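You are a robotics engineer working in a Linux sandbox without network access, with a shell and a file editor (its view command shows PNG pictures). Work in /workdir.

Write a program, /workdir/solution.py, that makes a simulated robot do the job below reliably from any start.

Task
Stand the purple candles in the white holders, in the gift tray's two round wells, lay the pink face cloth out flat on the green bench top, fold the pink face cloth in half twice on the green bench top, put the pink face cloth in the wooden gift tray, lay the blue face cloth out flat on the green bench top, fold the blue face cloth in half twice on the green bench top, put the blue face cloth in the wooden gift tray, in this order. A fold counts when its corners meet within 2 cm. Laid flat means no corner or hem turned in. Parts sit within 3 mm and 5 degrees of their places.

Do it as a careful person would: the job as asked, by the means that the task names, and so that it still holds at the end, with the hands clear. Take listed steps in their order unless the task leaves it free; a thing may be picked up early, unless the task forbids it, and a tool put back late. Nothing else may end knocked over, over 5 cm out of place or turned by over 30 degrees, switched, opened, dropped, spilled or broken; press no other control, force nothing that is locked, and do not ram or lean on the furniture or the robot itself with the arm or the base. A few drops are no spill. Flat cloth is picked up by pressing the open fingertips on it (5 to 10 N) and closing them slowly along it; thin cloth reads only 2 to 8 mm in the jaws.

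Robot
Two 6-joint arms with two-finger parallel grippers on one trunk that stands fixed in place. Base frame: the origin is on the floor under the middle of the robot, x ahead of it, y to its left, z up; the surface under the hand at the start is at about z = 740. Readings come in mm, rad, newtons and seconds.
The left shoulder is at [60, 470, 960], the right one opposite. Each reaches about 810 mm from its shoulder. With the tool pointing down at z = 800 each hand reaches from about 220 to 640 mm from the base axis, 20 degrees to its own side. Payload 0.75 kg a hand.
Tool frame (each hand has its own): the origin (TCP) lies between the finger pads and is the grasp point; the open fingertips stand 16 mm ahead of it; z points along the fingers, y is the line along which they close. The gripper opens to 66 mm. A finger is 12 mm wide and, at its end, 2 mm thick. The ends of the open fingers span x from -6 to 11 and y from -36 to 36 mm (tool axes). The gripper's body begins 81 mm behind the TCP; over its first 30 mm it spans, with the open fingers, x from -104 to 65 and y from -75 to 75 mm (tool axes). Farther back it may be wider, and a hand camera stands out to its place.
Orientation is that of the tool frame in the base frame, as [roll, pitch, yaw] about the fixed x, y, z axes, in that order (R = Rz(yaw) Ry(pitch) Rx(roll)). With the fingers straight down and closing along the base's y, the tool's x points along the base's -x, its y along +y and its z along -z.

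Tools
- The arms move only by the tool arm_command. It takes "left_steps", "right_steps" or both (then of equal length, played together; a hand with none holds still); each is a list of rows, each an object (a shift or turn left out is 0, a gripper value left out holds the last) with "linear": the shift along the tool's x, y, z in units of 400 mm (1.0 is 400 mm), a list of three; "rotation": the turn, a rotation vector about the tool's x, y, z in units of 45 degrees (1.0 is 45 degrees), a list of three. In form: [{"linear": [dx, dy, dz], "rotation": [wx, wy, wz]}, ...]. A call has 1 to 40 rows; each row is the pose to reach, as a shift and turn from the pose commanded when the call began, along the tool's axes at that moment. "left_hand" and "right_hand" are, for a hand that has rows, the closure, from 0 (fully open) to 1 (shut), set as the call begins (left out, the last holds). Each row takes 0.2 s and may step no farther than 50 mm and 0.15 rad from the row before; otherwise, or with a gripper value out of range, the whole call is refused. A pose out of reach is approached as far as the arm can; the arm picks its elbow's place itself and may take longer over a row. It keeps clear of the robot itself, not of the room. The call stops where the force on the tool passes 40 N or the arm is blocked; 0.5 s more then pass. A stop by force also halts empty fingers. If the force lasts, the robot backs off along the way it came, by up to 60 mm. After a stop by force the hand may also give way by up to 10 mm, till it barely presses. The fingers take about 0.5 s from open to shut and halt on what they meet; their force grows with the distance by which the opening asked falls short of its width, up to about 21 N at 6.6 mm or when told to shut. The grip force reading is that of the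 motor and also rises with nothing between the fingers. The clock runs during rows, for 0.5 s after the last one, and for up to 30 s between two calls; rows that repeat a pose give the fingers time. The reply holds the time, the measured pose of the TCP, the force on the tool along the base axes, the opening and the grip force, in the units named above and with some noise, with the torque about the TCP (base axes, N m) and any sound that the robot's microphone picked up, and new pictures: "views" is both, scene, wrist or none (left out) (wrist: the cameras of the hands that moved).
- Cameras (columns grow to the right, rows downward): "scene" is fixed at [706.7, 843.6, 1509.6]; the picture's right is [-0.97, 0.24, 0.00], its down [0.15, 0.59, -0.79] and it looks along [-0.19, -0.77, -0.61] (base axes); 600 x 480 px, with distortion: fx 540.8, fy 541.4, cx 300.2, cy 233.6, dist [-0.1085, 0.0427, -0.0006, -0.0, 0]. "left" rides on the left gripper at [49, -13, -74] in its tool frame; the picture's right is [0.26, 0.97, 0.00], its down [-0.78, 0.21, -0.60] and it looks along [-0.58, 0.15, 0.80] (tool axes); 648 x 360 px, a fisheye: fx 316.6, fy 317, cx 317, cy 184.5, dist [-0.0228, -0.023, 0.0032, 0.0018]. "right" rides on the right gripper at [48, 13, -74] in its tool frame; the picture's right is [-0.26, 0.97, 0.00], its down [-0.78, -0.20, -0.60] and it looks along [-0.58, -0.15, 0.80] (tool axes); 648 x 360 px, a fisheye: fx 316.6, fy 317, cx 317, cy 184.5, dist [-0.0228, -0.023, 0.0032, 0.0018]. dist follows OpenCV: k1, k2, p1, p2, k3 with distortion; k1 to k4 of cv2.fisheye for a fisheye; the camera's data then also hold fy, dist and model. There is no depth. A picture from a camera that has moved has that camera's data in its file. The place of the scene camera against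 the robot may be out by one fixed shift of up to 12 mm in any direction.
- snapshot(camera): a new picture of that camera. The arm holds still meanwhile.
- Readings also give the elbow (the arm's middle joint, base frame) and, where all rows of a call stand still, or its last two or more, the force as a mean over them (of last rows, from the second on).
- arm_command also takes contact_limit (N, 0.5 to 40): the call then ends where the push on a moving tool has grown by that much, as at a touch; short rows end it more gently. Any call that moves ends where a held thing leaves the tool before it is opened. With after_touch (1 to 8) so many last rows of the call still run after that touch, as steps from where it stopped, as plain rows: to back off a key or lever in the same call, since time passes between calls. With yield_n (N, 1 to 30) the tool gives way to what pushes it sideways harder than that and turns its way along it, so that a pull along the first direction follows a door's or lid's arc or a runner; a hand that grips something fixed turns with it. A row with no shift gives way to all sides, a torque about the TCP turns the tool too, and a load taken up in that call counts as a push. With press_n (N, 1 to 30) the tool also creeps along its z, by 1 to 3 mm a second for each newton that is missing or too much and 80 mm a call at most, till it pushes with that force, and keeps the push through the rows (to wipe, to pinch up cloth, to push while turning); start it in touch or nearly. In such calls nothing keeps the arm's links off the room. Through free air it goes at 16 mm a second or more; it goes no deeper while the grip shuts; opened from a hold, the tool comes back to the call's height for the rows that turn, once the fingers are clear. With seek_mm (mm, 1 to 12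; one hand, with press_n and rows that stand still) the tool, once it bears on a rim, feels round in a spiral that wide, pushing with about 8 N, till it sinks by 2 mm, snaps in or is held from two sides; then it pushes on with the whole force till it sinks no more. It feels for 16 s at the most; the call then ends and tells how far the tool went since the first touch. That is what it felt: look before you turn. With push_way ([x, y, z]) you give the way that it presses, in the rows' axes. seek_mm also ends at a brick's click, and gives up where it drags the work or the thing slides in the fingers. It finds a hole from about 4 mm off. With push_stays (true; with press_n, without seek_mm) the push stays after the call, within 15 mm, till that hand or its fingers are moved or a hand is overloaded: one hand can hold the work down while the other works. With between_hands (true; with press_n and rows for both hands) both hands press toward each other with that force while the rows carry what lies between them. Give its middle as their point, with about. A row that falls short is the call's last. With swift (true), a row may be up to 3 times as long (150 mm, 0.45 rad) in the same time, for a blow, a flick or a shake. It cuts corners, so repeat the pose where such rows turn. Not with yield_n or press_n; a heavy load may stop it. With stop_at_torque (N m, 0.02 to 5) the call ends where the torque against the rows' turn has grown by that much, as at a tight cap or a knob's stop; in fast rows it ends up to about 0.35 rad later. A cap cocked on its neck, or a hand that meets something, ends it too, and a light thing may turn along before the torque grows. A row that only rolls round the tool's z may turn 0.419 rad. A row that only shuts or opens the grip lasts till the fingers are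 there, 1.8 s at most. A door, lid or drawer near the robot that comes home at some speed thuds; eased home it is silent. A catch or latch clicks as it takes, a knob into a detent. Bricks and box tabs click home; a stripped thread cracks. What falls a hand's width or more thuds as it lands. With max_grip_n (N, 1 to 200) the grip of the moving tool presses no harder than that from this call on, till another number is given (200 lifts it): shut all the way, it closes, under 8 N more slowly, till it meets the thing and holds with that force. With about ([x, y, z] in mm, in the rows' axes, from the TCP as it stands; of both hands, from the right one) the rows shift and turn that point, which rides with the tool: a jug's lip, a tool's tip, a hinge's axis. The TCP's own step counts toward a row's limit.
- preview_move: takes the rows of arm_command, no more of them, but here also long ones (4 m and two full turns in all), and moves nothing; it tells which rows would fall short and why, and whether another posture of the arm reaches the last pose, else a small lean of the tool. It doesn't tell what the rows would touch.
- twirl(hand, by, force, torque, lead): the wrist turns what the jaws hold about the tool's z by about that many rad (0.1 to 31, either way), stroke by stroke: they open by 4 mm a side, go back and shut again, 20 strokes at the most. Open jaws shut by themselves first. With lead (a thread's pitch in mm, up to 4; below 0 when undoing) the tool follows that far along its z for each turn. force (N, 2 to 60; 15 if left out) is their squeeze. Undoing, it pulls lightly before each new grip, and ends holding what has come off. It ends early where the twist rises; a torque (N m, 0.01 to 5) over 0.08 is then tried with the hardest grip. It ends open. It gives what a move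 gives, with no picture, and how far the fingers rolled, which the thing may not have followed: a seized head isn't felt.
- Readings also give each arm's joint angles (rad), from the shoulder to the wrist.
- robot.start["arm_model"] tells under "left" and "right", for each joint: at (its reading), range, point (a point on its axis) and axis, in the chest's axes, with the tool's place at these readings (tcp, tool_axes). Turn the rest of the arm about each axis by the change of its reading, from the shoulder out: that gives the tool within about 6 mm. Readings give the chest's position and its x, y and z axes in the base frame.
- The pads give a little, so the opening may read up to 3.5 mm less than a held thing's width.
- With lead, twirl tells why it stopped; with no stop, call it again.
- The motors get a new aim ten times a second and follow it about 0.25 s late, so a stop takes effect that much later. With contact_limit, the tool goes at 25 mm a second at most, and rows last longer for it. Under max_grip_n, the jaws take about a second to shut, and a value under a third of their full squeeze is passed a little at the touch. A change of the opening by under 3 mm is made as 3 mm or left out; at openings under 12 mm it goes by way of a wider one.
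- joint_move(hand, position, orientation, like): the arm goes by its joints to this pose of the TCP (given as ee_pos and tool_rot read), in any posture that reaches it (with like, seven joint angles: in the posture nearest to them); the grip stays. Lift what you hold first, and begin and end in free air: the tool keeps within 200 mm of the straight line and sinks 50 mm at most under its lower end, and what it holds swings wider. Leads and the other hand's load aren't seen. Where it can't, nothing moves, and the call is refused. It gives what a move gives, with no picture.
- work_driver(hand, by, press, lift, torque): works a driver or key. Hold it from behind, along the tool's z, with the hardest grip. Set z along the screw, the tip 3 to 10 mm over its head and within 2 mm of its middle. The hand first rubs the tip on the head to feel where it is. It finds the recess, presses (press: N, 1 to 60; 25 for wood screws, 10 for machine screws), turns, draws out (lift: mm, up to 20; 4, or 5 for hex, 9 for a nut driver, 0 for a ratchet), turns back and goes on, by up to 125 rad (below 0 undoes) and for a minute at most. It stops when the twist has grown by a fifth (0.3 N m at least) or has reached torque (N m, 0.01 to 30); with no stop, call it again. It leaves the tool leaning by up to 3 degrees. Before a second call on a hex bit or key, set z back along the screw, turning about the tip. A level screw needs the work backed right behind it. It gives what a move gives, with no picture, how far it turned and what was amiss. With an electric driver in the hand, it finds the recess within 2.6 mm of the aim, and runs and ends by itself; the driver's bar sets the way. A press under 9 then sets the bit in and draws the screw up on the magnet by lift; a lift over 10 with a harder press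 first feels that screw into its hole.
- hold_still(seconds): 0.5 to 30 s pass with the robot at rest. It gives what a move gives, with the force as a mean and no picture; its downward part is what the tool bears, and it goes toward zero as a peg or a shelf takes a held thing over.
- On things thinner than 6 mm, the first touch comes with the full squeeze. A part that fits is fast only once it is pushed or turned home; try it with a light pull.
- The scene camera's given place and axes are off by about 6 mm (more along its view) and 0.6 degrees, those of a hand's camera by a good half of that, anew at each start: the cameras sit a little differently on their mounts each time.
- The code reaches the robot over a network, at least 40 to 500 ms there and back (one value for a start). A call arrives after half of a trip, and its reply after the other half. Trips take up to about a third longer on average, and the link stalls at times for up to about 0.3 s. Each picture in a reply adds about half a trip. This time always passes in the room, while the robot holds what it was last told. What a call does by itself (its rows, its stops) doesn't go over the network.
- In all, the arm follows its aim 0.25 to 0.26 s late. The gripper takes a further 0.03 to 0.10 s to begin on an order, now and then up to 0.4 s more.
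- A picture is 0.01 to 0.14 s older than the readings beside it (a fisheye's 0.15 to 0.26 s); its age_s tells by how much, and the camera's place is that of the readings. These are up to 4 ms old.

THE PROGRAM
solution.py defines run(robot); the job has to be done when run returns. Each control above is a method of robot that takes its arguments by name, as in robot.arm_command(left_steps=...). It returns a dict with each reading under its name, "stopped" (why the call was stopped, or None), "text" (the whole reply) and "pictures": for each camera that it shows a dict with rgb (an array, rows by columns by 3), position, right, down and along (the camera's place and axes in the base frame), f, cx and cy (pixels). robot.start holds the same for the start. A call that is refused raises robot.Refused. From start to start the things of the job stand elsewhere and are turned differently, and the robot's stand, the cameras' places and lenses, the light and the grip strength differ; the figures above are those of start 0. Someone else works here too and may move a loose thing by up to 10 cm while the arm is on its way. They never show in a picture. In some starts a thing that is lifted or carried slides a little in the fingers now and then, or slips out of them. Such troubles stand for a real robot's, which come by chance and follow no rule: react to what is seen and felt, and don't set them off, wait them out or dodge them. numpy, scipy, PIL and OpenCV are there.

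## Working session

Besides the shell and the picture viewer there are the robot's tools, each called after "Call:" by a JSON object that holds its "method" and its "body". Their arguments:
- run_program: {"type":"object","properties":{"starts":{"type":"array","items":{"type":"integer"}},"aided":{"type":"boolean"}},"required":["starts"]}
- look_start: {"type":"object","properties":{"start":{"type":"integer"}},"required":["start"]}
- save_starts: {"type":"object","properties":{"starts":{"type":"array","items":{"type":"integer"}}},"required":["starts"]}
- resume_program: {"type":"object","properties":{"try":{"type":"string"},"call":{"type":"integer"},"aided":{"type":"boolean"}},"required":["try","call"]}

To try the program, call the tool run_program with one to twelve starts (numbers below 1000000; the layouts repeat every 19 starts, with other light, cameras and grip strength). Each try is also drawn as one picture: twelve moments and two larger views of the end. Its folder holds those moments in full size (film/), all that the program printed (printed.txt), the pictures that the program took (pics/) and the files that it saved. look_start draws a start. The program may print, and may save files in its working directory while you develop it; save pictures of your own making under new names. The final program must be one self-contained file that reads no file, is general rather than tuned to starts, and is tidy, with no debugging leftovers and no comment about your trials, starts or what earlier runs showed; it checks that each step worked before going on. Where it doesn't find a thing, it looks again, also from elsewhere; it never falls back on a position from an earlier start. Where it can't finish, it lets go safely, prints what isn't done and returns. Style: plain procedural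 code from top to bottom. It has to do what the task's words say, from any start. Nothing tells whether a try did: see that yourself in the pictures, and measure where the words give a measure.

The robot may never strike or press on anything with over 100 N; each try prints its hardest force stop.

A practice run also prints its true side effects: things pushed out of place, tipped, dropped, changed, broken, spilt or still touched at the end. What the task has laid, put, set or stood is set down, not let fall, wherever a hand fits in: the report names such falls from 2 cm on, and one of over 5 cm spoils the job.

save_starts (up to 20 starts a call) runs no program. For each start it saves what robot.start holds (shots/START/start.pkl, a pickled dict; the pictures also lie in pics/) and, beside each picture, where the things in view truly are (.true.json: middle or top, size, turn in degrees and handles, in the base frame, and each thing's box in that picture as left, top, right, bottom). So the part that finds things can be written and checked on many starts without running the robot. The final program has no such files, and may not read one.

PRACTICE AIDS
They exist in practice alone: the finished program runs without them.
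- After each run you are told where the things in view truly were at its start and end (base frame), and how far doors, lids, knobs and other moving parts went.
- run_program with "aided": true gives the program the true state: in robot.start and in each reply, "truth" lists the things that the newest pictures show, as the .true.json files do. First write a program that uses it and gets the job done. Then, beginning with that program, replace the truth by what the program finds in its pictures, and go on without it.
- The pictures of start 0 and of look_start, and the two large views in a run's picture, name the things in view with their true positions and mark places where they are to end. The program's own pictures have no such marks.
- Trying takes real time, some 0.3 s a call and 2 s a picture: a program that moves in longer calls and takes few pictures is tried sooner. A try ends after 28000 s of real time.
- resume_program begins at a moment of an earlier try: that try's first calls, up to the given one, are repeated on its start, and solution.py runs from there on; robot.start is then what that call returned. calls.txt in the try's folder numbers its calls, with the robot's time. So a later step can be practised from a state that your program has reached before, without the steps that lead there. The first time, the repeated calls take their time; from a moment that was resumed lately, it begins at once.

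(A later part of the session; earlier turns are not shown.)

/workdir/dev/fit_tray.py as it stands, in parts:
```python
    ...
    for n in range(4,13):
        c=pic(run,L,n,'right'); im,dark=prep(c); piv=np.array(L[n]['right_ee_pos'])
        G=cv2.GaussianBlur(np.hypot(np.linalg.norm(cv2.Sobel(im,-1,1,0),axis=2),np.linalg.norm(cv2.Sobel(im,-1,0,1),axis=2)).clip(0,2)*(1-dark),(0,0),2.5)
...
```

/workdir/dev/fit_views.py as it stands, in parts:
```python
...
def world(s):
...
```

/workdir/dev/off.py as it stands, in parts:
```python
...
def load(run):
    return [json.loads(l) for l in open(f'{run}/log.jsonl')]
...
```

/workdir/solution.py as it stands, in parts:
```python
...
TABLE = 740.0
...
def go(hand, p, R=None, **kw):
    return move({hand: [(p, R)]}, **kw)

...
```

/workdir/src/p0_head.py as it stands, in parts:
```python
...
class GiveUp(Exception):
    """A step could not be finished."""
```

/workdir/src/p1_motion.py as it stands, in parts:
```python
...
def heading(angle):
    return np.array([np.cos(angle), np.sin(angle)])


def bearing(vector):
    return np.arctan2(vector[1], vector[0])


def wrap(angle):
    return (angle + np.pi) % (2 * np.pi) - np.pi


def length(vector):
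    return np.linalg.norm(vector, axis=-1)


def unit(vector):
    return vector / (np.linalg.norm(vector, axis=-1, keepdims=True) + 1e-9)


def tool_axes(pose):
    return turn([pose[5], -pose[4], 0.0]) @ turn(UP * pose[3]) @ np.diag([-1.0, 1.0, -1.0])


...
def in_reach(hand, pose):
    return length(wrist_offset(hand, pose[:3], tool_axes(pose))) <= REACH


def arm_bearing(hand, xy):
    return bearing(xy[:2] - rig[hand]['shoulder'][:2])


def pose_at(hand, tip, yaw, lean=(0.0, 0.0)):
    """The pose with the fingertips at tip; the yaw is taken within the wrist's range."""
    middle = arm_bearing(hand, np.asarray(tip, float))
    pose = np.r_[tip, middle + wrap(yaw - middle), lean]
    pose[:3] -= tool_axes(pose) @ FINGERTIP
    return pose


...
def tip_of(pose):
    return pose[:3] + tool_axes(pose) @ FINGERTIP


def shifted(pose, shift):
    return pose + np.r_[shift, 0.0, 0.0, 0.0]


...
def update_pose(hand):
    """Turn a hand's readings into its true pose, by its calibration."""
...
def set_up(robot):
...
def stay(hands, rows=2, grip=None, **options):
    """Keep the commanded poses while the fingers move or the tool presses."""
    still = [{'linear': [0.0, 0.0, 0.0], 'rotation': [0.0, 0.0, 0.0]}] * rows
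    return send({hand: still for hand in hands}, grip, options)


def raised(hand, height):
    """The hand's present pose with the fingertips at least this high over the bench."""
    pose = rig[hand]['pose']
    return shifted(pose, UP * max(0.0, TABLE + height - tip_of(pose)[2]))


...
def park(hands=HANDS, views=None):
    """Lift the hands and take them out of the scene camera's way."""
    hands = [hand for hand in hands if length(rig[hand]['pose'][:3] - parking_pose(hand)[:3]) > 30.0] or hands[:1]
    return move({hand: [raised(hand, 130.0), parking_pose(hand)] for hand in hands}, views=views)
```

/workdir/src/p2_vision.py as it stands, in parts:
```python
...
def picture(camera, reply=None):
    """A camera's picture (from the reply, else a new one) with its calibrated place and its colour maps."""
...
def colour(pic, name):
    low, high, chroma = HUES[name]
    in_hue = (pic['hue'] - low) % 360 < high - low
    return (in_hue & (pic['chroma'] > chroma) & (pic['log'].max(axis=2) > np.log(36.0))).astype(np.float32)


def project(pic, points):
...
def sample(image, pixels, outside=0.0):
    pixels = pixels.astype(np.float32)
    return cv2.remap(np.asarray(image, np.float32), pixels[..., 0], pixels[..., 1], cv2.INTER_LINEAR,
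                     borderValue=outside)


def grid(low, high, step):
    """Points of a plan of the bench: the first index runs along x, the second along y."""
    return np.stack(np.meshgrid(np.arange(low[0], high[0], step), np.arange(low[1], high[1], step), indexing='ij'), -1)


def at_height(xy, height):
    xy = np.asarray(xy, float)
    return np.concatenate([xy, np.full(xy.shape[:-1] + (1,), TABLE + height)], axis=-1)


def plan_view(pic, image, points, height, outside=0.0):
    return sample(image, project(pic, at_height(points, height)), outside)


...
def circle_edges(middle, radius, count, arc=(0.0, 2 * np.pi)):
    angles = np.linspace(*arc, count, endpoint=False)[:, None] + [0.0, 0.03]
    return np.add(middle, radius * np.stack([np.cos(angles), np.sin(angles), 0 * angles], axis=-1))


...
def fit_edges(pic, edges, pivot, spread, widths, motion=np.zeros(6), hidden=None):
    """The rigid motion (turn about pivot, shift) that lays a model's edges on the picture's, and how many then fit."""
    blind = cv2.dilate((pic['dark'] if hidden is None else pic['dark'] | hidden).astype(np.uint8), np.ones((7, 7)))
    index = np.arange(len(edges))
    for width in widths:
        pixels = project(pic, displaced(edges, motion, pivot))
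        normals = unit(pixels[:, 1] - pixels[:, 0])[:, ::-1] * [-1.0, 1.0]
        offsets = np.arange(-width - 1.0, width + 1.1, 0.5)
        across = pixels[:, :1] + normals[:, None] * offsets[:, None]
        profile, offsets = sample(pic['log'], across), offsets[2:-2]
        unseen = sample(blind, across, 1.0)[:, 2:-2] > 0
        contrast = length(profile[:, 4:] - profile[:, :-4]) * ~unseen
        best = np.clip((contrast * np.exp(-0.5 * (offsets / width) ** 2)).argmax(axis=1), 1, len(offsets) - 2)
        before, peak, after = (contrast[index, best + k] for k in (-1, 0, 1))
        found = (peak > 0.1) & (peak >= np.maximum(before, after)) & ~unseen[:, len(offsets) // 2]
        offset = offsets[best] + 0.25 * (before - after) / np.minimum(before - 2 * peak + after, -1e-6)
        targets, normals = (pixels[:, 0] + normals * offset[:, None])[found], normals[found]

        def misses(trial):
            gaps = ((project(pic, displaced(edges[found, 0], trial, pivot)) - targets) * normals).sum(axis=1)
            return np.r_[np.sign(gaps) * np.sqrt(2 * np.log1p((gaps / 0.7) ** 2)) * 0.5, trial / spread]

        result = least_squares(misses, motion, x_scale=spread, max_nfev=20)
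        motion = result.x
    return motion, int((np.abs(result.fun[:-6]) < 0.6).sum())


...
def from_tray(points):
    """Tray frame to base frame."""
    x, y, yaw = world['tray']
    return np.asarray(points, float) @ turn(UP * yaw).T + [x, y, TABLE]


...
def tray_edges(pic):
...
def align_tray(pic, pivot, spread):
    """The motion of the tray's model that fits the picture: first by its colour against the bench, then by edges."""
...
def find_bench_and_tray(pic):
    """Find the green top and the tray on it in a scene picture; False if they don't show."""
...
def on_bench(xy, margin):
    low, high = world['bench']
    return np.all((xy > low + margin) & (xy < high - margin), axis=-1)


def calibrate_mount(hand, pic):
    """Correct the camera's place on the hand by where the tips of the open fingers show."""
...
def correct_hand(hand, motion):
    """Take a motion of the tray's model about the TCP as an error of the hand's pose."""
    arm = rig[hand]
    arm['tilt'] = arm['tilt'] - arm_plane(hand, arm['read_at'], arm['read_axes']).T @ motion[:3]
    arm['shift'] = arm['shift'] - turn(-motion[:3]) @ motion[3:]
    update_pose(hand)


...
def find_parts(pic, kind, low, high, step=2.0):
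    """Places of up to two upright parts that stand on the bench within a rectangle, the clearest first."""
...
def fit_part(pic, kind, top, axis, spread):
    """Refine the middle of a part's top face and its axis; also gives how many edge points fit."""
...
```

```bash
cd /workdir; python3 - <<'E'
import re
s=open('src/p2_vision.py').read()
s=s.replace("""        profile, offsets = sample(pic['log'], across), offsets[2:-2]
""","""        profile, offsets = np.exp(sample(pic['log'], across)), offsets[2:-2]
        profile /= profile.mean(axis=(1, 2), keepdims=True)
""")
open('src/p2_vision.py','w').write(s)
E
cat > src/p3_parts.py <<'E'
# ---------------------------------------------------------------- getting to know the bench

def look_at_tray(hand, pose):
    """Calibrate a hand and its camera on the tray, seen from a pose; False if the tray doesn't fit the picture."""
    reply = go(hand, raised(hand, 130.0), pose, grip=OPEN, rest=2, views='wrist')
    calibrate_mount(hand, picture(hand, reply))
    motion, count = align_tray(picture(hand, reply), rig[hand]['pose'][:3], np.array([0.06, 0.06, 0.08, 12.0, 12.0, 5.0]))
    dbg('look_at_tray', hand, count, np.degrees(motion[:3]), motion[3:], rig[hand]['mount'])
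    if count < 80:
        return False
    correct_hand(hand, motion)
    return True


def tray_viewpoint(hand, attempt):
    if hand == 'right':
        tip = from_tray([-TRAY_HALF[0] + 10.0 * attempt, 0.0, 160.0 + 35.0 * attempt])
        return pose_at(hand, tip, world['tray'][2])
    outward = heading(arm_bearing(hand, world['tray']))
    poses = (pose_at(hand, at_height(world['tray'][:2] - back * outward, 190.0 + 35.0 * attempt),
                     bearing(outward), 0.45 * outward) for back in range(260, 900, 20))
    return next(pose for pose in poses if in_reach(hand, pose))


def survey():
    """Find the bench and the tray, and bring both hands and the scene camera into one frame."""
    world['filled'] = [None, None]
    if not any(find_bench_and_tray(picture('scene', park(views='scene'))) for _ in range(3)):
        raise GiveUp('the green bench or the tray is not in view')
    for hand in ('left', 'right'):
        if not any(look_at_tray(hand, tray_viewpoint(hand, attempt)) for attempt in range(3)):
            raise GiveUp('the %s camera does not find the tray' % hand)
        if hand == 'left':
            park([hand])
    common = np.r_[(rig['left']['shift'] + rig['right']['shift'])[:2] / 2, 0.0]
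    rig['scene_shift'] -= common
    world['tray'] -= common
    world['bench'] -= common[:2]
    for hand in HANDS:
        rig[hand]['shift'] -= common
        update_pose(hand)


# ---------------------------------------------------------------- holders and candles

def look_for_parts():
    """The loose holders and candles, and everything on the bench that a hand or a carried part must clear."""
    pic = picture('scene', park(views='scene'))
    world['parts'] = [(kind, place) for kind in PARTS for place in find_parts(pic, kind, *world['bench'])]
    points = grid(*world['bench'], 10.0)
    cloth = np.maximum(colour(pic, 'pink'), colour(pic, 'blue'))
    heaps = np.minimum(plan_view(pic, cloth, points, 5.0), plan_view(pic, cloth, points, 25.0)) > 0.5
    world['heaps'] = points[heaps & on_bench(points, 25.0)]
    dbg('parts', [(k, p) for k, p in world['parts']])


def obstacles(apart_from):
    """Rows of x, y, radius and height for what stands on the bench, but for the part at the given place."""
    rows = [[*place, PARTS[kind]['radius'], PARTS[kind]['height'] + 7.0]
            for kind, place in world['parts'] if length(place - apart_from) > 30.0]
    rows += [[*place, 7.0, 50.0] for place in world['heaps']]
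    rows += [[*place[:2], 2.0, TRAY_HEIGHT] for place in from_tray(at_height(
        grid(-TRAY_HALF, TRAY_HALF + 1.0, 20.0).reshape(-1, 2), 0.0))]
    rows += [[*from_tray(np.r_[well, 0.0])[:2], WELL_RADIUS, 56.0 if filled == 'holder' else 80.0]
             for well, filled in zip(WELLS, world['filled']) if filled]
    return np.array(rows)


def best_grasp(hand, place, others):
    """The yaw and the forward lean that reach a place with the most room for the fingers, and their cost."""
    best = (np.inf, 0.0, 0.0)
    for swing in np.arange(-1.6, 1.61, 0.2):
        yaw = arm_bearing(hand, place) + swing
        fingers = place + np.outer([-42.0, 42.0], heading(yaw + np.pi / 2))
        room = (length(fingers[:, None] - others[:, :2]) - others[:, 2]).min()
        for lean in np.arange(0.0, 0.95 if abs(swing) < 0.9 else 0.01, 0.05):
            if all(in_reach(hand, pose_at(hand, at_height(place, h), yaw, lean * heading(yaw))) for h in (25.0, 110.0)):
                cost = 0.05 * abs(swing) + (0.5 + lean if lean else 0.0) + max(0.0, 25.0 - room) / 25.0
                best = min(best, (cost, yaw, lean))
                break
    return best


def holds(hand, kind):
    return abs(rig[hand]['width'] + 0.5 - 2 * PARTS[kind]['radius']) < 3.5


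def see_held_part(hand, kind, pic, axis_spread):
    """Measure where the part sits in the fingers (tool frame)."""
    arm = rig[hand]
    spread = np.array([axis_spread, axis_spread, 1e-3, 3.0, 3.0, 3.0])
    top, axis, count = fit_part(pic, kind, arm['pose'][:3] + arm['axes'] @ arm['top'], arm['axes'] @ arm['axis'], spread)
    if count > 35:
        arm['top'], arm['axis'] = arm['axes'].T @ (top - arm['pose'][:3]), arm['axes'].T @ axis
    dbg('held', kind, count, arm['top'], np.degrees(arm['axis'][:2]), 'top', top, np.degrees(axis[:2]))


def pick_part(hand, kind, place, yaw, lean):
    """Close in on a part by the hand's camera, grip it near its top and lift it; False if it isn't held."""
    arm, part = rig[hand], PARTS[kind]

    def over(height):
        return pose_at(hand, at_height(place, height), yaw, lean * heading(yaw))

    go(hand, raised(hand, 115.0), over(115.0), grip=OPEN)
    for search in (45.0, 20.0, 20.0):
        pic = picture(hand, go(hand, over(92.0), speed=120.0, rest=2, views='wrist'))
        seen = find_parts(pic, kind, place - search, place + search, 1.0)
        if not seen:
            return False
        top, _, count = fit_part(pic, kind, at_height(seen[0], part['height']), UP, np.array([0.01, 0.01, 1e-3, 4, 4, 3]))
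        dbg('pick', hand, kind, 'expected', place, 'seen', seen[0], top, count)
        place = top[:2]
        if length(place - tip_of(arm['pose'])[:2]) < 10.0:
            break
    height = top[2] - TABLE
    if not in_reach(hand, shifted(over(height), UP * -30.0)) and length(arm['pose'][:2] - over(height)[:2]) > 15.0:
        return False
    go(hand, over(height + 14.0), speed=100.0)
    go(hand, over(height - part['grip']), speed=80.0)
    if length(tip_of(arm['pose']) - at_height(place, height - part['grip'])) > 2.5:
        go(hand, over(height - part['grip']))
    stay([hand], 3, grip=0.0)
    if not holds(hand, kind):
        stay([hand], 2, grip=OPEN)
        return False
    arm['top'] = arm['axes'].T @ (top - arm['pose'][:3]) * [1, 0, 1]
    arm['axis'] = unit(arm['axes'].T @ UP * [1, 0, 1])
    reply = go(hand, shifted(arm['pose'], UP * 32.0), speed=120.0, rest=1, views='wrist')
    if holds(hand, kind):
        see_held_part(hand, kind, picture(hand, reply), 0.03)
    return holds(hand, kind)


def pose_for_foot(hand, kind, foot, yaw):
    """The pose that has the held part upright with the middle of its foot at a point."""
    arm = rig[hand]
    pose = pose_at(hand, foot, yaw)
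    axis = tool_axes(pose) @ arm['axis']
    pose[4:] = unit(axis[:2]) * np.arccos(min(1.0, axis[2]))
    pose[:3] = foot - tool_axes(pose) @ (arm['top'] - PARTS[kind]['height'] * arm['axis'])
    return pose


def foot_of(hand, kind):
    arm = rig[hand]
    return arm['pose'][:3] + arm['axes'] @ (arm['top'] - PARTS[kind]['height'] * arm['axis'])


def carry_part(hand, kind, goal, yaw):
    """Carry the held part over what lies in its way to a point."""
    start = foot_of(hand, kind)
    others = obstacles(start[:2])
    gaps = length(np.linspace(start[:2], goal[:2], 30)[:, None] - others[:, :2]).min(axis=0) - others[:, 2]
    height = max(others[gaps < 55.0, 3].max(initial=0.0) + 16.0, 25.0, goal[2] - TABLE)
    go(hand, pose_for_foot(hand, kind, at_height(start[:2], height), rig[hand]['pose'][3]), speed=120.0)
    if holds(hand, kind):
        go(hand, pose_for_foot(hand, kind, at_height(goal[:2], height), yaw), speed=160.0)
    return holds(hand, kind)


def let_go_of_part(hand, kind):
    stay([hand], 2, grip=2 * PARTS[kind]['radius'] + 14.0)
    return go(hand, shifted(rig[hand]['pose'], UP * 55.0), speed=120.0, rest=1, views='wrist')


def set_part_down(hand, kind, place, yaw):
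    if carry_part(hand, kind, at_height(place, 25.0), yaw):
        go(hand, pose_for_foot(hand, kind, at_height(place, 10.0), yaw), speed=100.0)
        go(hand, pose_for_foot(hand, kind, at_height(place, -9.0), yaw), speed=20.0, contact_limit=7.0)
        let_go_of_part(hand, kind)


def free_place(hand, origin, lean):
    """A place with room around it that this hand reaches at its lean, and the right hand upright."""
    others, best = obstacles(origin), (-np.inf, None)
    for place in grid(*world['bench'], 15.0).reshape(-1, 2):
        yaw = arm_bearing(hand, place)
        if (on_bench(place, 55.0) and in_reach('right', pose_at('right', at_height(place, 160.0), 0.0))
                and in_reach(hand, pose_at(hand, at_height(place, 130.0), yaw, lean * heading(yaw)))):
            room = (length(place - others[:, :2]) - others[:, 2]).min()
            best = max(best, (min(room, 75.0) - 0.02 * length(place - origin), place), key=lambda entry: entry[0])
    return best[1] if best[0] > 32.0 else None


def hidden_by_parts(pic, hand, kind):
    """The pixels covered by the held part and by what stands in the wells."""
    cylinders = [(foot_of(hand, kind), PARTS[kind]['radius'], PARTS[kind]['height'])] if kind else []
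    cylinders += [(from_tray(np.r_[well, BLOCK_HEIGHT]), WELL_RADIUS, 32.0 if filled == 'holder' else 52.0)
                  for well, filled in zip(WELLS, world['filled']) if filled]
    mask = np.zeros(pic['dark'].shape, np.uint8)
    for foot, radius, height in cylinders:
        rings = np.concatenate([circle_edges(foot + UP * z, radius + 1.0, 24)[:, 0] for z in (0.0, height)])
        cv2.fillConvexPoly(mask, cv2.convexHull(project(pic, rings).astype(np.int32)), 1)
    return mask > 0


def sight_on_tray(hand, pic, kind):
    """Correct the hand's pose by the tray's edges in its picture; False if they aren't where they were."""
    spread = np.array([0.01, 0.01, 0.015, 3.0, 3.0, 2.5])
    hidden = hidden_by_parts(pic, hand, kind)
    fits = [fit_edges(pic, tray_edges(pic), rig[hand]['pose'][:3], spread, widths, hidden=hidden)
            for widths in ((4, 3, 2), (9, 6, 3, 2))]
    motion, count = max(fits, key=lambda fit: fit[1])
    dbg('sight', [f[1] for f in fits], np.degrees(motion[:3]), motion[3:])
    if count >= 30:
        correct_hand(hand, motion)
    return count >= 30


def seat_part(hand, kind, well):
    """Lower the held part into a well, or into the holder in it, till it stands on the floor there."""
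    floor = TRAY_FLOOR if kind == 'holder' else TRAY_FLOOR + HOLDER_FLOOR
    rim = BLOCK_HEIGHT if kind == 'holder' else TRAY_FLOOR + PARTS['holder']['height']
    mouth, yaw = from_tray(np.r_[well, rim]), world['tray'][2]
    if not carry_part(hand, kind, mouth + UP * 20.0, yaw):
        return False
    for attempt in range(4):
        for gap in (14.0, 7.0):
            reply = go(hand, pose_for_foot(hand, kind, mouth + UP * gap, yaw), speed=80.0, rest=2, views='wrist')
            if not holds(hand, kind):
                return False
            see_held_part(hand, kind, picture(hand, reply), 0.01)
            sight_on_tray(hand, picture(hand, reply), kind)
            dbg('foot', foot_of(hand, kind) - mouth)
        for _ in range(4):
            go(hand, pose_for_foot(hand, kind, mouth + UP * 3.0, yaw))
            dbg('foot', foot_of(hand, kind) - mouth)
            if length((foot_of(hand, kind) - mouth)[:2]) < 1.0:
                break
        reply = stay([hand], 3, press_n=6.0, seek_mm=4.0 + attempt)
        dbg('seek', reply['text'].split('\n')[-1], foot_of(hand, kind) - mouth)
        if foot_of(hand, kind)[2] < TABLE + floor + 7.0:
            return True
        go(hand, shifted(rig[hand]['pose'], UP * (mouth[2] + 18.0 - foot_of(hand, kind)[2])), speed=80.0)
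    return False


def stand_part(kind, index):
    """Bring a holder into a well, or a candle into the holder there."""
    for _ in range(8):
        look_for_parts()
        places = [place for name, place in world['parts'] if name == kind]
        if not places:
            continue
        grasps = [(best_grasp(hand, place, obstacles(place)), hand, place) for hand in HANDS for place in places]
        (_, yaw, lean), hand, place = min(grasps, key=lambda entry: entry[0][0] + 0.5 * (entry[1] == 'left')
                                          + 1e-4 * length(entry[2] - world['tray'][:2]))
        direct = hand == 'right' and lean == 0.0
        if not direct:
            lean = max(lean, 0.25)
            stop = free_place(hand, place, lean)
        dbg('stand', kind, index, hand, place, yaw, lean)
        if not pick_part(hand, kind, place, yaw, lean):
            continue
        if not direct:
            set_part_down(hand, kind, stop, arm_bearing(hand, stop))
        elif seat_part(hand, kind, WELLS[index]):
            world['filled'][index] = kind
            let_go_of_part(hand, kind)
            return
        elif holds(hand, kind):
            set_part_down(hand, kind, place, yaw)
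    raise GiveUp('a %s could not be stood in its place' % kind)


def stand_candles():
    far_first = np.argsort([from_tray(np.r_[well, 0.0])[1] for well in WELLS])
    for kind in ('holder', 'candle'):
        for index in far_first:
            stand_part(kind, index)


E
cat > dev/wrap.py <<'E'


# ======== development only ========
import json as _json, time as _time, traceback as _tb, pickle as _pk
_N = [0]; _T0 = [0]; TRUTH = {}; _CLK = [0]
np.set_printoptions(precision=1, suppress=True, linewidth=200)


def dbg(*a):
    txt = ' '.join(('%.2f' % x) if isinstance(x, float) else str(x) for x in a)
    with open('dbg.txt', 'a') as f:
        f.write('[%d %.0fs] %s\n' % (_N[0] - 1, _CLK[0], txt))


def dump(name, **k):
    with open('d%03d_%s.pkl' % (_N[0] - 1, name), 'wb') as f:
        _pk.dump(k, f)


def _plain(v):
    if isinstance(v, dict): return {k: _plain(x) for k, x in v.items() if k != 'robot'}
    if isinstance(v, (list, tuple)): return [_plain(x) for x in v]
    return v.tolist() if hasattr(v, 'tolist') else v


def _log(name, kw, r):
    e = {k: v for k, v in r.items() if k not in ('pictures', 'text', 'arm_model')}
    e['call'] = name; e['real'] = _time.time() - _T0[0]
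    e['kw'] = {k: (len(v) if k.endswith('steps') else v) for k, v in kw.items()}
    e['pics'] = {c: {k: v for k, v in p.items() if k != 'rgb'} for c, p in (r.get('pictures') or {}).items()}
    if e['pics']:
        e['rig'] = rig; e['world'] = {k: v for k, v in world.items() if k != 'heaps'}
    for c, p in (r.get('pictures') or {}).items():
        cv2.imwrite('n%03d_%s.png' % (_N[0], c), np.ascontiguousarray(p['rgb'][:, :, ::-1]))
    for t in r.get('truth') or []:
        if 'cloth' in t['name']: TRUTH[t['name'].split()[0]] = t
    with open('log.jsonl', 'a') as f:
        f.write(_json.dumps(_plain(e)) + '\n')
    _N[0] += 1; _CLK[0] = r.get('clock', _CLK[0])
    if r.get('stopped'): dbg('STOPPED', r['stopped'][:110])
    if 'sound' in r.get('text', ''): dbg('SOUND', [l for l in r['text'].split('\n') if 'sound' in l])


class _Proxy:
    def __init__(self, robot):
        self._r = robot; self.start = robot.start; self.Refused = robot.Refused
        _T0[0] = _time.time(); _log('start', {}, robot.start)

    def __getattr__(self, name):
        def call(**kw):
            r = getattr(self._r, name)(**kw)
            _log(name, kw, r)
            return r
        return call


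_run = run


def run(robot):
    try:
        _run(_Proxy(robot))
    except Exception:
        dbg(_tb.format_exc()); print(_tb.format_exc()[-700:])
    print('real %.0f s' % (_time.time() - _T0[0]))
E
cat > build.sh <<'E'
#!/bin/bash
# usage: build.sh [experiment.py]   (dev build with logging)
cd /workdir; cat src/p*.py $1 dev/wrap.py > solution.py; python3 -m py_compile solution.py && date
E
chmod +x build.sh
cat > dev/e3.py <<'E'
def run(robot):
    set_up(robot)
    survey()
    stand_candles()
    park(views='scene')
E
./build.sh dev/e3.py
```

```text
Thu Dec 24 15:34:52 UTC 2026
```

Call:
{"method": "run_program", "body": {"starts": [0,1,4,9,10,12], "aided": true}}

```text
start 0: the program ran to its end; ended at 372 s after 161 calls; force stops 0; side effects: none; picture: runs/005_start0/film.png
truly, at the start (base frame, mm): white votive holder middle [331.0, 32.0, 764.0], turned -83.0 degrees; purple votive candle middle [387.0, 139.0, 774.0], turned 161.0 degrees; white votive holder middle [456.0, -109.0, 764.0], turned 68.0 degrees; purple votive candle middle [367.0, -56.0, 774.0], turned 115.0 degrees; pink face cloth middle [356.0, 273.0, 757.0], its own corners [[355.0, 360.0, 743.0], [314.0, 243.0, 743.0], [354.0, 227.0, 757.0], [446.0, 385.0, 743.0]], 44% lying open; green bench top top [599.0, -5.0, 740.0], turned -90.0 degrees; wooden gift tray top [526.0, -290.0, 745.0], turned -90.0 degrees; blue face cloth middle [626.0, 234.0, 768.0], its own corners [[625.0, 303.0, 743.0], [617.0, 196.0, 744.0], [596.0, 134.0, 743.0], [679.0, 230.0, 754.0]], 20% lying open; wooden gift tray middle [494.0, -290.0, 757.0], turned -90.0 degrees; lantern knob middle [359.0, 490.0, 754.0], turned 90.0 degrees; cream pillar candle middle [359.0,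 565.0, 778.0], turned -90.0 degrees; lantern roof middle [519.0, 555.0, 776.0], turned -90.0 degrees
truly, at the end (base frame, mm): white votive holder middle [348.0, -251.0, 779.0], turned -127.0 degrees; purple votive candle middle [387.0, 139.0, 774.0], turned 161.0 degrees; white votive holder middle [345.0, -335.0, 769.0], turned 17.0 degrees; purple votive candle middle [355.0, -54.0, 760.0], turned 145.0 degrees; pink face cloth middle [356.0, 273.0, 757.0], its own corners [[355.0, 360.0, 743.0], [314.0, 243.0, 743.0], [354.0, 227.0, 757.0], [446.0, 385.0, 743.0]], 44% lying open; green bench top top [599.0, -5.0, 740.0], turned -90.0 degrees; wooden gift tray top [539.0, -287.0, 745.0], turned -88.0 degrees; blue face cloth middle [626.0, 234.0, 768.0], its own corners [[625.0, 303.0, 743.0], [617.0, 196.0, 744.0], [596.0, 134.0, 743.0], [679.0, 230.0, 754.0]], 20% lying open; lantern knob middle [359.0, 490.0, 754.0], turned 90.0 degrees; wooden gift tray middle [507.0, -288.0, 757.0], turned -88.0 degrees; cream pillar candle middle [359.0, 565.0, 778.0], turned -90.0 degrees; lantern roof middle [519.0, 555.0, 776.0], turned -90.0 degrees
Traceback (most recent call last):
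  File "solution.py", line 859, in run
    _run(_Proxy(robot))
    ~~~~^^^^^^^^^^^^^^^
  File "solution.py", line 796, in run
    stand_candles()
    ~~~~~~~~~~~~~^^
  File "solution.py", line 790, in stand_candles
    stand_part(kind, index)
    ~~~~~~~~~~^^^^^^^^^^^^^
  File "solution.py", line 783, in stand_part
    raise GiveUp('a %s could not be stood in its place' % kind)
<run_path>.GiveUp: a candle could not be stood in its place

real 573 s

start 1: the program ran to its end; ended at 378 s after 144 calls; force stops 0; side effects: none; picture: runs/005_start1/film.png
truly, at the start (base frame, mm): white votive holder middle [304.0, 125.0, 764.0], turned 178.0 degrees; purple votive candle middle [358.0, -108.0, 774.0], turned 140.0 degrees; white votive holder middle [469.0, -126.0, 764.0], turned -1.0 degrees; purple votive candle middle [313.0, -25.0, 774.0], turned -24.0 degrees; pink face cloth middle [372.0, 292.0, 758.0], its own corners [[366.0, 367.0, 743.0], [330.0, 258.0, 743.0], [375.0, 246.0, 754.0], [463.0, 382.0, 743.0]], 40% lying open; green bench top top [599.0, -5.0, 740.0], turned -90.0 degrees; wooden gift tray top [526.0, -290.0, 745.0], turned -90.0 degrees; blue face cloth middle [604.0, 311.0, 766.0], its own corners [[610.0, 375.0, 743.0], [606.0, 272.0, 743.0], [566.0, 199.0, 747.0], [657.0, 304.0, 768.0]], 25% lying open; lantern knob middle [359.0, 490.0, 754.0], turned 90.0 degrees; cream pillar candle middle [359.0, 565.0, 778.0], turned -90.0 degrees; lantern roof middle [519.0, 555.0, 776.0], turned -90.0 degrees; wooden gift tray middle [494.0, -290.0, 757.0], turned -90.0 degrees
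truly, at the end (base frame, mm): white votive holder middle [453.0, -97.0, 765.0], turned -147.0 degrees; purple votive candle middle [358.0, -108.0, 774.0], turned 140.0 degrees; white votive holder middle [311.0, -327.0, 769.0], turned -44.0 degrees; purple votive candle middle [313.0, -25.0, 774.0], turned -24.0 degrees; pink face cloth middle [372.0, 292.0, 758.0], its own corners [[366.0, 367.0, 743.0], [330.0, 258.0, 743.0], [375.0, 246.0, 754.0], [463.0, 382.0, 743.0]], 40% lying open; green bench top top [599.0, -5.0, 740.0], turned -90.0 degrees; wooden gift tray top [508.0, -289.0, 745.0], turned -91.0 degrees; blue face cloth middle [604.0, 311.0, 766.0], its own corners [[610.0, 375.0, 743.0], [606.0, 272.0, 743.0], [566.0, 199.0, 747.0], [657.0, 304.0, 768.0]], 25% lying open; lantern knob middle [359.0, 490.0, 754.0], turned 90.0 degrees; cream pillar candle middle [359.0, 565.0, 778.0], turned -90.0 degrees; wooden gift tray middle [476.0, -288.0, 757.0], turned -91.0 degrees; lantern roof middle [519.0, 555.0, 776.0], turned -90.0 degrees; red t-shirt middle [505.0, -638.0, 771.0], its own corners (two of the hem, then the upper outer ends) [[434.0, -640.0, 741.0], [496.0, -639.0, 742.0], [534.0, -734.0, 741.0], [447.0, -558.0, 746.0]], the middle of its top edge [588.0, -636.0, 743.0], 19% lying open
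Traceback (most recent call last):
  File "solution.py", line 859, in run
    _run(_Proxy(robot))
    ~~~~^^^^^^^^^^^^^^^
  File "solution.py", line 796, in run
    stand_candles()
    ~~~~~~~~~~~~~^^
  File "solution.py", line 790, in stand_candles
    stand_part(kind, index)
    ~~~~~~~~~~^^^^^^^^^^^^^
  File "solution.py", line 783, in stand_part
    raise GiveUp('a %s could not be stood in its place' % kind)
<run_path>.GiveUp: a holder could not be stood in its place

real 643 s

start 4: the program ran to its end; ended at 264 s after 118 calls; force stops 0; side effects: none; picture: runs/005_start4/film.png
truly, at the start (base frame, mm): white votive holder middle [529.0, 68.0, 764.0], turned 55.0 degrees; purple votive candle middle [318.0, 16.0, 774.0], turned 157.0 degrees; white votive holder middle [398.0, 24.0, 764.0], turned 4.0 degrees; purple votive candle middle [416.0, 100.0, 774.0], turned -147.0 degrees; pink face cloth middle [383.0, 331.0, 757.0], its own corners [[393.0, 430.0, 743.0], [345.0, 317.0, 743.0], [405.0, 319.0, 754.0], [492.0, 414.0, 743.0]], 43% lying open; green bench top top [599.0, 95.0, 740.0], turned -90.0 degrees; wooden gift tray top [526.0, -190.0, 745.0], turned -90.0 degrees; blue face cloth middle [620.0, 393.0, 767.0], its own corners [[615.0, 468.0, 743.0], [615.0, 367.0, 744.0], [583.0, 284.0, 743.0], [678.0, 379.0, 767.0]], 20% lying open; wooden gift tray middle [494.0, -190.0, 757.0], turned -90.0 degrees; lantern knob middle [359.0, 590.0, 754.0], turned 90.0 degrees; cream pillar candle middle [359.0, 665.0, 778.0], turned -90.0 degrees; lantern roof middle [519.0, 655.0, 776.0], turned -90.0 degrees
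truly, at the end (base frame, mm): white votive holder middle [333.0, -148.0, 769.0], turned -11.0 degrees; purple votive candle middle [335.0, -231.0, 785.0], turned 94.0 degrees; white votive holder middle [334.0, -231.0, 769.0], turned -53.0 degrees; purple votive candle middle [333.0, -147.0, 785.0], turned 141.0 degrees; pink face cloth middle [383.0, 331.0, 757.0], its own corners [[393.0, 430.0, 743.0], [345.0, 317.0, 743.0], [405.0, 319.0, 754.0], [492.0, 414.0, 743.0]], 43% lying open; green bench top top [599.0, 95.0, 740.0], turned -90.0 degrees; wooden gift tray top [530.0, -189.0, 745.0], turned -90.0 degrees; blue face cloth middle [620.0, 393.0, 767.0], its own corners [[615.0, 468.0, 743.0], [615.0, 367.0, 744.0], [583.0, 284.0, 743.0], [678.0, 379.0, 767.0]], 20% lying open; lantern knob middle [359.0, 590.0, 754.0], turned 90.0 degrees; cream pillar candle middle [359.0, 665.0, 778.0], turned -90.0 degrees; red t-shirt middle [505.0, -538.0, 771.0], its own corners (two of the hem, then the upper outer ends) [[434.0, -540.0, 741.0], [496.0, -539.0, 742.0], [534.0, -634.0, 741.0], [447.0, -458.0, 746.0]], the middle of its top edge [588.0, -536.0, 743.0], 19% lying open; brass candle cup middle [359.0, 745.0, 756.0], turned -90.0 degrees; wooden gift tray middle [498.0, -189.0, 757.0], turned -90.0 degrees; lantern roof middle [519.0, 655.0, 776.0], turned -90.0 degrees
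real 419 s

start 9: the program ran to its end; ended at 288 s after 131 calls; force stops 0; side effects: none; picture: runs/005_start9/film.png
truly, at the start (base frame, mm): white votive holder middle [455.0, 72.0, 764.0], turned -135.0 degrees; purple votive candle middle [401.0, 185.0, 774.0], turned 7.0 degrees; white votive holder middle [320.0, -53.0, 764.0], turned 85.0 degrees; purple votive candle middle [331.0, 159.0, 774.0], turned -97.0 degrees; pink face cloth middle [344.0, 350.0, 757.0], its own corners [[336.0, 443.0, 743.0], [309.0, 329.0, 743.0], [357.0, 350.0, 753.0], [433.0, 457.0, 743.0]], 41% lying open; green bench top top [599.0, 95.0, 740.0], turned -90.0 degrees; wooden gift tray top [526.0, -190.0, 745.0], turned -90.0 degrees; blue face cloth middle [536.0, 380.0, 767.0], its own corners [[522.0, 455.0, 743.0], [535.0, 355.0, 744.0], [508.0, 274.0, 743.0], [596.0, 365.0, 771.0]], 21% lying open; wooden gift tray middle [494.0, -190.0, 757.0], turned -90.0 degrees; lantern knob middle [359.0, 590.0, 754.0], turned 90.0 degrees; lantern roof middle [519.0, 655.0, 776.0], turned -90.0 degrees; cream pillar candle middle [359.0, 665.0, 778.0], turned -90.0 degrees
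truly, at the end (base frame, mm): white votive holder middle [338.0, -144.0, 769.0], turned 165.0 degrees; purple votive candle middle [339.0, -143.0, 785.0], turned -79.0 degrees; white votive holder middle [336.0, -229.0, 769.0], turned 28.0 degrees; purple votive candle middle [335.0, -228.0, 785.0], turned -175.0 degrees; pink face cloth middle [344.0, 350.0, 757.0], its own corners [[336.0, 443.0, 743.0], [309.0, 329.0, 743.0], [357.0, 350.0, 753.0], [433.0, 457.0, 743.0]], 41% lying open; green bench top top [599.0, 95.0, 740.0], turned -90.0 degrees; wooden gift tray top [534.0, -190.0, 745.0], turned -91.0 degrees; blue face cloth middle [536.0, 380.0, 767.0], its own corners [[522.0, 455.0, 743.0], [535.0, 355.0, 744.0], [508.0, 274.0, 743.0], [596.0, 365.0, 771.0]], 21% lying open; lantern knob middle [359.0, 590.0, 754.0], turned 90.0 degrees; cream pillar candle middle [359.0, 665.0, 778.0], turned -90.0 degrees; red t-shirt middle [505.0, -538.0, 771.0], its own corners (two of the hem, then the upper outer ends) [[434.0, -540.0, 741.0], [496.0, -539.0, 742.0], [534.0, -634.0, 741.0], [447.0, -458.0, 746.0]], the middle of its top edge [588.0, -536.0, 743.0], 19% lying open; lantern roof middle [519.0, 655.0, 776.0], turned -90.0 degrees; wooden gift tray middle [502.0, -189.0, 757.0], turned -91.0 degrees
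real 457 s

start 10: the program ran to its end; ended at 354 s after 144 calls; force stops 0; side effects: none; picture: runs/005_start10/film.png
truly, at the start (base frame, mm): white votive holder middle [519.0, 174.0, 764.0], turned -175.0 degrees; purple votive candle middle [508.0, 54.0, 774.0], turned 124.0 degrees; white votive holder middle [326.0, -73.0, 764.0], turned 160.0 degrees; purple votive candle middle [313.0, 164.0, 774.0], turned -113.0 degrees; pink face cloth middle [397.0, 334.0, 757.0], its own corners [[397.0, 430.0, 743.0], [354.0, 312.0, 743.0], [409.0, 326.0, 773.0], [492.0, 419.0, 743.0]], 40% lying open; green bench top top [599.0, 45.0, 740.0], turned -90.0 degrees; wooden gift tray top [526.0, -240.0, 745.0], turned -90.0 degrees; blue face cloth middle [597.0, 275.0, 766.0], its own corners [[602.0, 346.0, 743.0], [591.0, 242.0, 743.0], [563.0, 161.0, 743.0], [652.0, 270.0, 761.0]], 22% lying open; wooden gift tray middle [494.0, -240.0, 757.0], turned -90.0 degrees; lantern knob middle [359.0, 540.0, 754.0], turned 90.0 degrees; cream pillar candle middle [359.0, 615.0, 778.0], turned -90.0 degrees; lantern roof middle [519.0, 605.0, 776.0], turned -90.0 degrees
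truly, at the end (base frame, mm): white votive holder middle [330.0, -201.0, 769.0], turned 45.0 degrees; purple votive candle middle [338.0, -211.0, 827.0], turned 78.0 degrees; white votive holder middle [333.0, -286.0, 769.0], turned 109.0 degrees; purple votive candle middle [333.0, -287.0, 785.0], turned 176.0 degrees; pink face cloth middle [397.0, 334.0, 757.0], its own corners [[397.0, 430.0, 743.0], [354.0, 312.0, 743.0], [409.0, 326.0, 773.0], [492.0, 419.0, 743.0]], 40% lying open; green bench top top [599.0, 45.0, 740.0], turned -90.0 degrees; wooden gift tray top [529.0, -240.0, 745.0], turned -89.0 degrees; blue face cloth middle [594.0, 276.0, 765.0], its own corners [[602.0, 346.0, 743.0], [591.0, 242.0, 743.0], [562.0, 160.0, 747.0], [651.0, 268.0, 765.0]], 24% lying open; lantern knob middle [359.0, 540.0, 754.0], turned 90.0 degrees; cream pillar candle middle [359.0, 615.0, 778.0], turned -90.0 degrees; red t-shirt middle [505.0, -588.0, 771.0], its own corners (two of the hem, then the upper outer ends) [[434.0, -590.0, 741.0], [496.0, -589.0, 742.0], [534.0, -684.0, 741.0], [447.0, -508.0, 746.0]], the middle of its top edge [588.0, -586.0, 743.0], 19% lying open; brass candle cup middle [359.0, 695.0, 756.0], turned -90.0 degrees; wooden gift tray middle [497.0, -241.0, 757.0], turned -89.0 degrees; lantern roof middle [519.0, 605.0, 776.0], turned -90.0 degrees
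Traceback (most recent call last):
  File "solution.py", line 859, in run
    _run(_Proxy(robot))
    ~~~~^^^^^^^^^^^^^^^
  File "solution.py", line 796, in run
    stand_candles()
    ~~~~~~~~~~~~~^^
  File "solution.py", line 790, in stand_candles
    stand_part(kind, index)
    ~~~~~~~~~~^^^^^^^^^^^^^
  File "solution.py", line 783, in stand_part
    raise GiveUp('a %s could not be stood in its place' % kind)
<run_path>.GiveUp: a candle could not be stood in its place

real 567 s

start 12: the program ran to its end; ended at 296 s after 121 calls; force stops 0; side effects: none; picture: runs/005_start12/film.png
truly, at the start (base frame, mm): white votive holder middle [300.0, -34.0, 764.0], turned 62.0 degrees; purple votive candle middle [393.0, -145.0, 774.0], turned 133.0 degrees; white votive holder middle [524.0, -158.0, 764.0], turned -60.0 degrees; purple votive candle middle [424.0, -11.0, 774.0], turned -58.0 degrees; pink face cloth middle [387.0, 244.0, 755.0], its own corners [[368.0, 318.0, 743.0], [358.0, 207.0, 743.0], [418.0, 258.0, 750.0], [443.0, 375.0, 743.0]], 44% lying open; green bench top top [599.0, -55.0, 740.0], turned -90.0 degrees; wooden gift tray top [526.0, -340.0, 745.0], turned -90.0 degrees; blue face cloth middle [614.0, 178.0, 764.0], its own corners [[624.0, 246.0, 743.0], [615.0, 145.0, 743.0], [576.0, 66.0, 747.0], [670.0, 175.0, 765.0]], 24% lying open; wooden gift tray middle [494.0, -340.0, 757.0], turned -90.0 degrees; lantern knob middle [359.0, 440.0, 754.0], turned 90.0 degrees
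truly, at the end (base frame, mm): white votive holder middle [338.0, -309.0, 769.0], turned 12.0 degrees; purple votive candle middle [342.0, -393.0, 785.0], turned 91.0 degrees; white votive holder middle [342.0, -392.0, 769.0], turned -102.0 degrees; purple votive candle middle [339.0, -310.0, 785.0], turned -101.0 degrees; pink face cloth middle [387.0, 244.0, 755.0], its own corners [[368.0, 318.0, 743.0], [358.0, 207.0, 743.0], [418.0, 258.0, 750.0], [443.0, 375.0, 743.0]], 44% lying open; green bench top top [599.0, -55.0, 740.0], turned -90.0 degrees; wooden gift tray top [536.0, -345.0, 745.0], turned -89.0 degrees; blue face cloth middle [614.0, 178.0, 764.0], its own corners [[624.0, 246.0, 743.0], [615.0, 145.0, 743.0], [576.0, 66.0, 747.0], [670.0, 175.0, 765.0]], 24% lying open; cream pillar candle middle [359.0, 515.0, 778.0], turned -90.0 degrees; lantern knob middle [359.0, 440.0, 754.0], turned 90.0 degrees; wooden gift tray middle [504.0, -346.0, 757.0], turned -89.0 degrees; lantern roof middle [519.0, 505.0, 776.0], turned -90.0 degrees; red t-shirt middle [505.0, -688.0, 771.0], its own corners (two of the hem, then the upper outer ends) [[434.0, -690.0, 741.0], [496.0, -689.0, 742.0], [534.0, -784.0, 741.0], [447.0, -608.0, 746.0]], the middle of its top edge [588.0, -686.0, 743.0], 19% lying open
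real 474 s
```

```bash
cd /workdir; grep -v quiet runs/005_start0/dbg.txt | cut -c1-230 | head -62
```

```text
[2 4s] tray [118, 188] [ 482.9 -287.1   -0. ] 10.41 [[ 235. -444.]
 [ 943.  417.]]
[3 8s] look_at_tray left 125 [ 0.  -0.   1.9] [12.6 -3.8 -2.6] [-1.2  0.3  0.7]
[5 14s] look_at_tray right 173 [-2.9  1.   6.1] [16.6 -9.7 -0.7] [-6.1 -3.5  4.5]
[6 17s] parts [('holder', array([ 460. , -112.8])), ('holder', array([336. ,  31.2])), ('candle', array([392. , 139.2])), ('candle', array([372. , -56.8]))]
[6 17s] stand holder 0 right [ 460.  -112.8] 0.73 0.00
[8 21s] pick right holder expected [ 460.  -112.8] seen [ 458.  -109.8] [ 457.9 -109.9  788.4] 72
[12 26s] held holder 55 [ 3.1  0.9 -2.5] [-0.1  0. ] top [ 451.4 -113.6  796.4] [1.8 1.1]
[15 31s] held holder 41 [ 4.4  0.4 -2.9] [-0.  0.] top [ 331.9 -335.6  831.6] [-1.2 -0.5]
[15 31s] sight [24, 60] [0.1 0.2 0.5] [-1.2  2.6  0.4]
[15 31s] foot [ 2.7 -2.1 19.2]
[16 33s] held holder 58 [ 3.9  0.2 -2.3] [-0.1 -0.1] top [ 329.2 -339.6  816.2] [0.7 0.1]
[16 33s] sight [51, 54] [ 0.3  0.  -0. ] [ 0.2  0.2 -0.9]
[16 33s] foot [-3.1 -4.4  5. ]
[17 34s] foot [-1.4  0.1  2.7]
[18 35s] foot [-0.3  1.   3.2]
[19 36s] foot [0.  1.2 3.2]
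[20 36s] foot [0.5 0.7 3.2]
[21 54s] STOPPED stopped in row 3 (right hand): it sank and bears again, or is held from two sides; the commanded pose is now t
[21 54s] seek stopped in row 3 (right hand): it sank and bears again, or is held from two sides; the commanded pose is now the measured one [  5.1  -3.  -15.1]
[24 58s] parts [('holder', array([336. ,  31.2])), ('candle', array([372. , -56.8])), ('candle', array([392. , 139.2]))]
[24 58s] stand holder 1 right [336.   31.2] 1.07 0.00
[26 63s] pick right holder expected [336.   31.2] seen [336.   28.2] [336.4  27.9 788.2] 80
[30 68s] held holder 49 [ 3.4  1.  -2.7] [-0.5  0. ] top [332.6  21.8 796. ] [1.7 1.9]
[33 74s] held holder 58 [ 5.2  0.8 -2.9] [-0.5  0.6] top [ 333.2 -252.2  835. ] [-1.3 -0.3]
[33 74s] sight [35, 41] [-0.4  0.2  0.2] [ 0.9 -3.1  1.4]
[33 74s] foot [ 1.7  4.  21.6]
[34 76s] held holder 66 [ 5.   0.5 -2.6] [-0.5  0.6] top [ 328.8 -253.4  815.8] [0.6 0.6]
[34 76s] sight [21, 14] [-0.1  0.   0. ] [-0.6  0.1 -1. ]
[34 76s] foot [-3.6 -1.4  3.8]
[35 77s] foot [0.3 0.1 3.3]
[36 92s] STOPPED stopped in row 3 (right hand): it sank and bears again, or is held from two sides; the commanded pose is now t
[36 92s] seek stopped in row 3 (right hand): it sank and bears again, or is held from two sides; the commanded pose is now the measured one [ 6.9 -0.1 -7.2]
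[38 94s] held holder 15 [ 5.   0.5 -2.6] [-0.5  0.6] top [ 333.4 -253.1  829.5] [-0.2 -0.4]
[38 94s] sight [32, 33] [-0.  -0.3  0.3] [-1.4 -1.3 -1.4]
[38 94s] foot [ 2.9  0.9 16.7]
[39 96s] held holder 21 [ 5.   0.5 -2.6] [-0.5  0.6] top [ 334.6 -247.9  829.7] [-1.  -0.7]
[39 96s] sight [33, 34] [-0.1  0.   0. ] [-1.1  0.2 -0.1]
[39 96s] foot [ 4.9  4.4 15.6]
[40 97s] foot [1.9 0.7 3.2]
[41 98s] foot [0.8 0.  2.6]
[42 115s] seek chest axes: [[1.0, 0.0, 0.0001], [0.0, 1.0, 0.0], [-0.0001, 0.0, 1.0]] [-2.4  4.8 -8.3]
[44 118s] held holder 9 [ 5.   0.5 -2.6] [-0.5  0.6] top [ 331.6 -252.2  825. ] [0.5 0.1]
[44 118s] sight [24, 21] [0.1 0.2 0.2] [0.  1.6 0.3]
[44 118s] foot [-1.5  0.4 13.5]
[45 119s] held holder 12 [ 5.   0.5 -2.6] [-0.5  0.6] top [ 335.6 -248.7  825.2] [-0.8 -0.7]
[45 119s] sight [22, 32] [-0.3 -0.1 -0.3] [-3.2  2.6  3. ]
[45 119s] foot [7.4 1.9 9.9]
[46 120s] foot [ 2.9 -0.1  6.9]
[47 121s] foot [-0.5 -0.7  1.7]
[48 131s] STOPPED stopped in row 3 (right hand): it sank and bears again, or is held from two sides; the commanded pose is now t
[48 131s] seek stopped in row 3 (right hand): it sank and bears again, or is held from two sides; the commanded pose is now the measured one [  2.4   2.3 -21.9]
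[51 136s] parts [('candle', array([372. , -56.8])), ('candle', array([392. , 139.2]))]
[51 136s] stand candle 0 right [372.  -56.8] 0.92 0.00
[53 141s] pick right candle expected [372.  -56.8] seen [374.  -58.8] [374.8 -58.6 797.1] 53
[57 146s] held candle 38 [3.6 0.5 4.4] [-0.2 -0.3] top [371.  -62.8 811.9] [1.5 1. ]
[60 150s] held candle 31 [3.6 0.5 4.4] [-0.2 -0.3] top [ 331.9 -336.5  873.2] [-0.3 -0.7]
[60 150s] sight [46, 47] [ 0.2  0.2 -0.2] [-3.1  2.2 -2.6]
[60 150s] foot [ 5.1 -2.  18.9]
[61 152s] held candle 36 [ 3.9 -0.2  3.6] [-0.7 -0.1] top [ 333.9 -334.9  869.3] [-0.2  0.3]
[61 152s] sight [48, 43] [ 0.1 -0.3 -0. ] [-3.4 -0.3 -0.3]
[61 152s] foot [ 5.7  0.7 13.6]
```

```bash
cd /workdir; cat > dev/t2.py <<'E'
from off import *
run=sys.argv[1]; L=load(run); a,b=int(sys.argv[2]),int(sys.argv[3])
for n in range(a,b):
    e=L[n]; T=e.get('truth') or []
    if 'right_ee_pos' not in e: continue
    o=[(t['name'][:6],t['centre'],t['tilt']) if 'votive' in t['name'] else (t['centre'][:2],t['yaw']) for t in T if 'centre' in t and ('votive' in t['name'] and t['centre'][1]<-140 or 'tray' in t['name'])]
    print(n,e['clock'],{k:v for k,v in e['kw'].items() if k!='views'},e['right_ee_pos'],e['right_wrist_force'],e['right_width'],str(o).replace('.0',''))
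E
python3 dev/t2.py runs/005_start0 14 34 | cut -c1-250
```

```text
14 30.0 {'right_steps': 9} [335.8, -338.0, 845.6] [8.0, 3.9, -3.2] 48.3 [('white ', [329, -333, 825], 1), ([494, -290], -90)]
15 31.4 {'right_steps': 4} [337.8, -339.6, 827.9] [1.5, 1.5, 3.2] 48.3 [('white ', [331, -335, 808], 2), ([494, -290], -90)]
16 32.9 {'right_steps': 3} [333.5, -340.9, 813.3] [-4.5, -1.9, 3.9] 48.3 [('white ', [326, -336, 793], 1), ([494, -290], -90)]
17 34.0 {'right_steps': 1} [334.8, -336.7, 811.0] [-4.9, -3.0, 2.5] 48.3 [('white ', [328, -332, 790], 0), ([494, -290], -90)]
18 34.8 {'right_steps': 1} [335.8, -335.8, 811.5] [-6.4, -3.5, 1.4] 48.3 [('white ', [329, -331, 791], 0), ([494, -290], -90)]
19 35.7 {'right_steps': 1} [336.1, -335.6, 811.5] [-5.6, -2.0, 1.1] 48.3 [('white ', [330, -331, 791], 0), ([494, -290], -90)]
20 36.5 {'right_steps': 1} [336.6, -336.1, 811.5] [-3.5, -1.8, 0.3] 48.3 [('white ', [330, -331, 791], 0), ([494, -290], -90)]
21 53.6 {'press_n': 6.0, 'seek_mm': 4.0, 'right_steps': 3} [340.1, -340.0, 793.3] [-0.6, -1.0, -0.1] 48.0 [('white ', [335, -335, 778], 24), ([505, -292], -90)]
22 54.8 {'right_steps': 2, 'right_hand': 0.051515151515151514} [340.1, -340.0, 793.4] [-1.2, -0.7, -1.6] 63.0 [('white ', [335, -336, 778], 24), ([505, -292], -90)]
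23 56.2 {'right_steps': 4} [336.4, -341.8, 843.1] [-0.6, 0.6, -7.8] 63.0 [('white ', [335, -336, 778], 24), ([505, -292], -90)]
24 58.1 {'right_steps': 6} [249.9, -455.0, 1002.1] [-0.1, 0.6, -6.3] 63.0 [('white ', [335, -336, 778], 24), ([505, -292], -90)]
25 61.8 {'right_steps': 13, 'right_hand': 0.0} [332.1, 37.3, 881.4] [-9.6, -18.1, -0.7] 66.0 [('white ', [335, -336, 778], 24), ([505, -292], -90)]
26 63.2 {'right_steps': 4} [338.2, 33.3, 850.7] [1.0, 2.5, 4.2] 66.0 [('white ', [335, -336, 778], 24), ([505, -292], -90)]
27 64.4 {'right_steps': 2} [336.4, 31.5, 817.4] [1.5, 2.5, 4.1] 66.0 [('white ', [335, -336, 778], 24), ([505, -292], -90)]
28 65.6 {'right_steps': 3} [339.4, 30.1, 783.3] [0.9, 2.9, 4.0] 66.0 [('white ', [335, -336, 778], 24), ([505, -292], -90)]
29 67.0 {'right_steps': 3, 'right_hand': 1.0} [339.6, 30.0, 782.6] [7.2, 13.5, 7.4] 48.0 [('white ', [335, -336, 778], 24), ([505, -292], -90)]
30 68.3 {'right_steps': 3} [335.6, 23.4, 791.8] [3.0, 4.9, -7.9] 48.0 [('white ', [335, -336, 778], 24), ([505, -292], -90)]
31 69.8 {'right_steps': 4} [335.5, 23.0, 868.4] [4.9, 7.8, -6.0] 47.4 [('white ', [335, -336, 778], 24), ([505, -292], -90)]
32 72.3 {'right_steps': 9} [343.9, -250.0, 880.5] [8.1, 6.9, -3.1] 47.4 [('white ', [335, -243, 861], 1), ('white ', [335, -336, 778], 24), ([505, -292], -90)]
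33 74.1 {'right_steps': 6} [339.0, -253.8, 830.9] [1.6, 0.4, 4.0] 47.4 [('white ', [331, -247, 811], 2), ('white ', [335, -336, 778], 24), ([505, -292], -90)]
```

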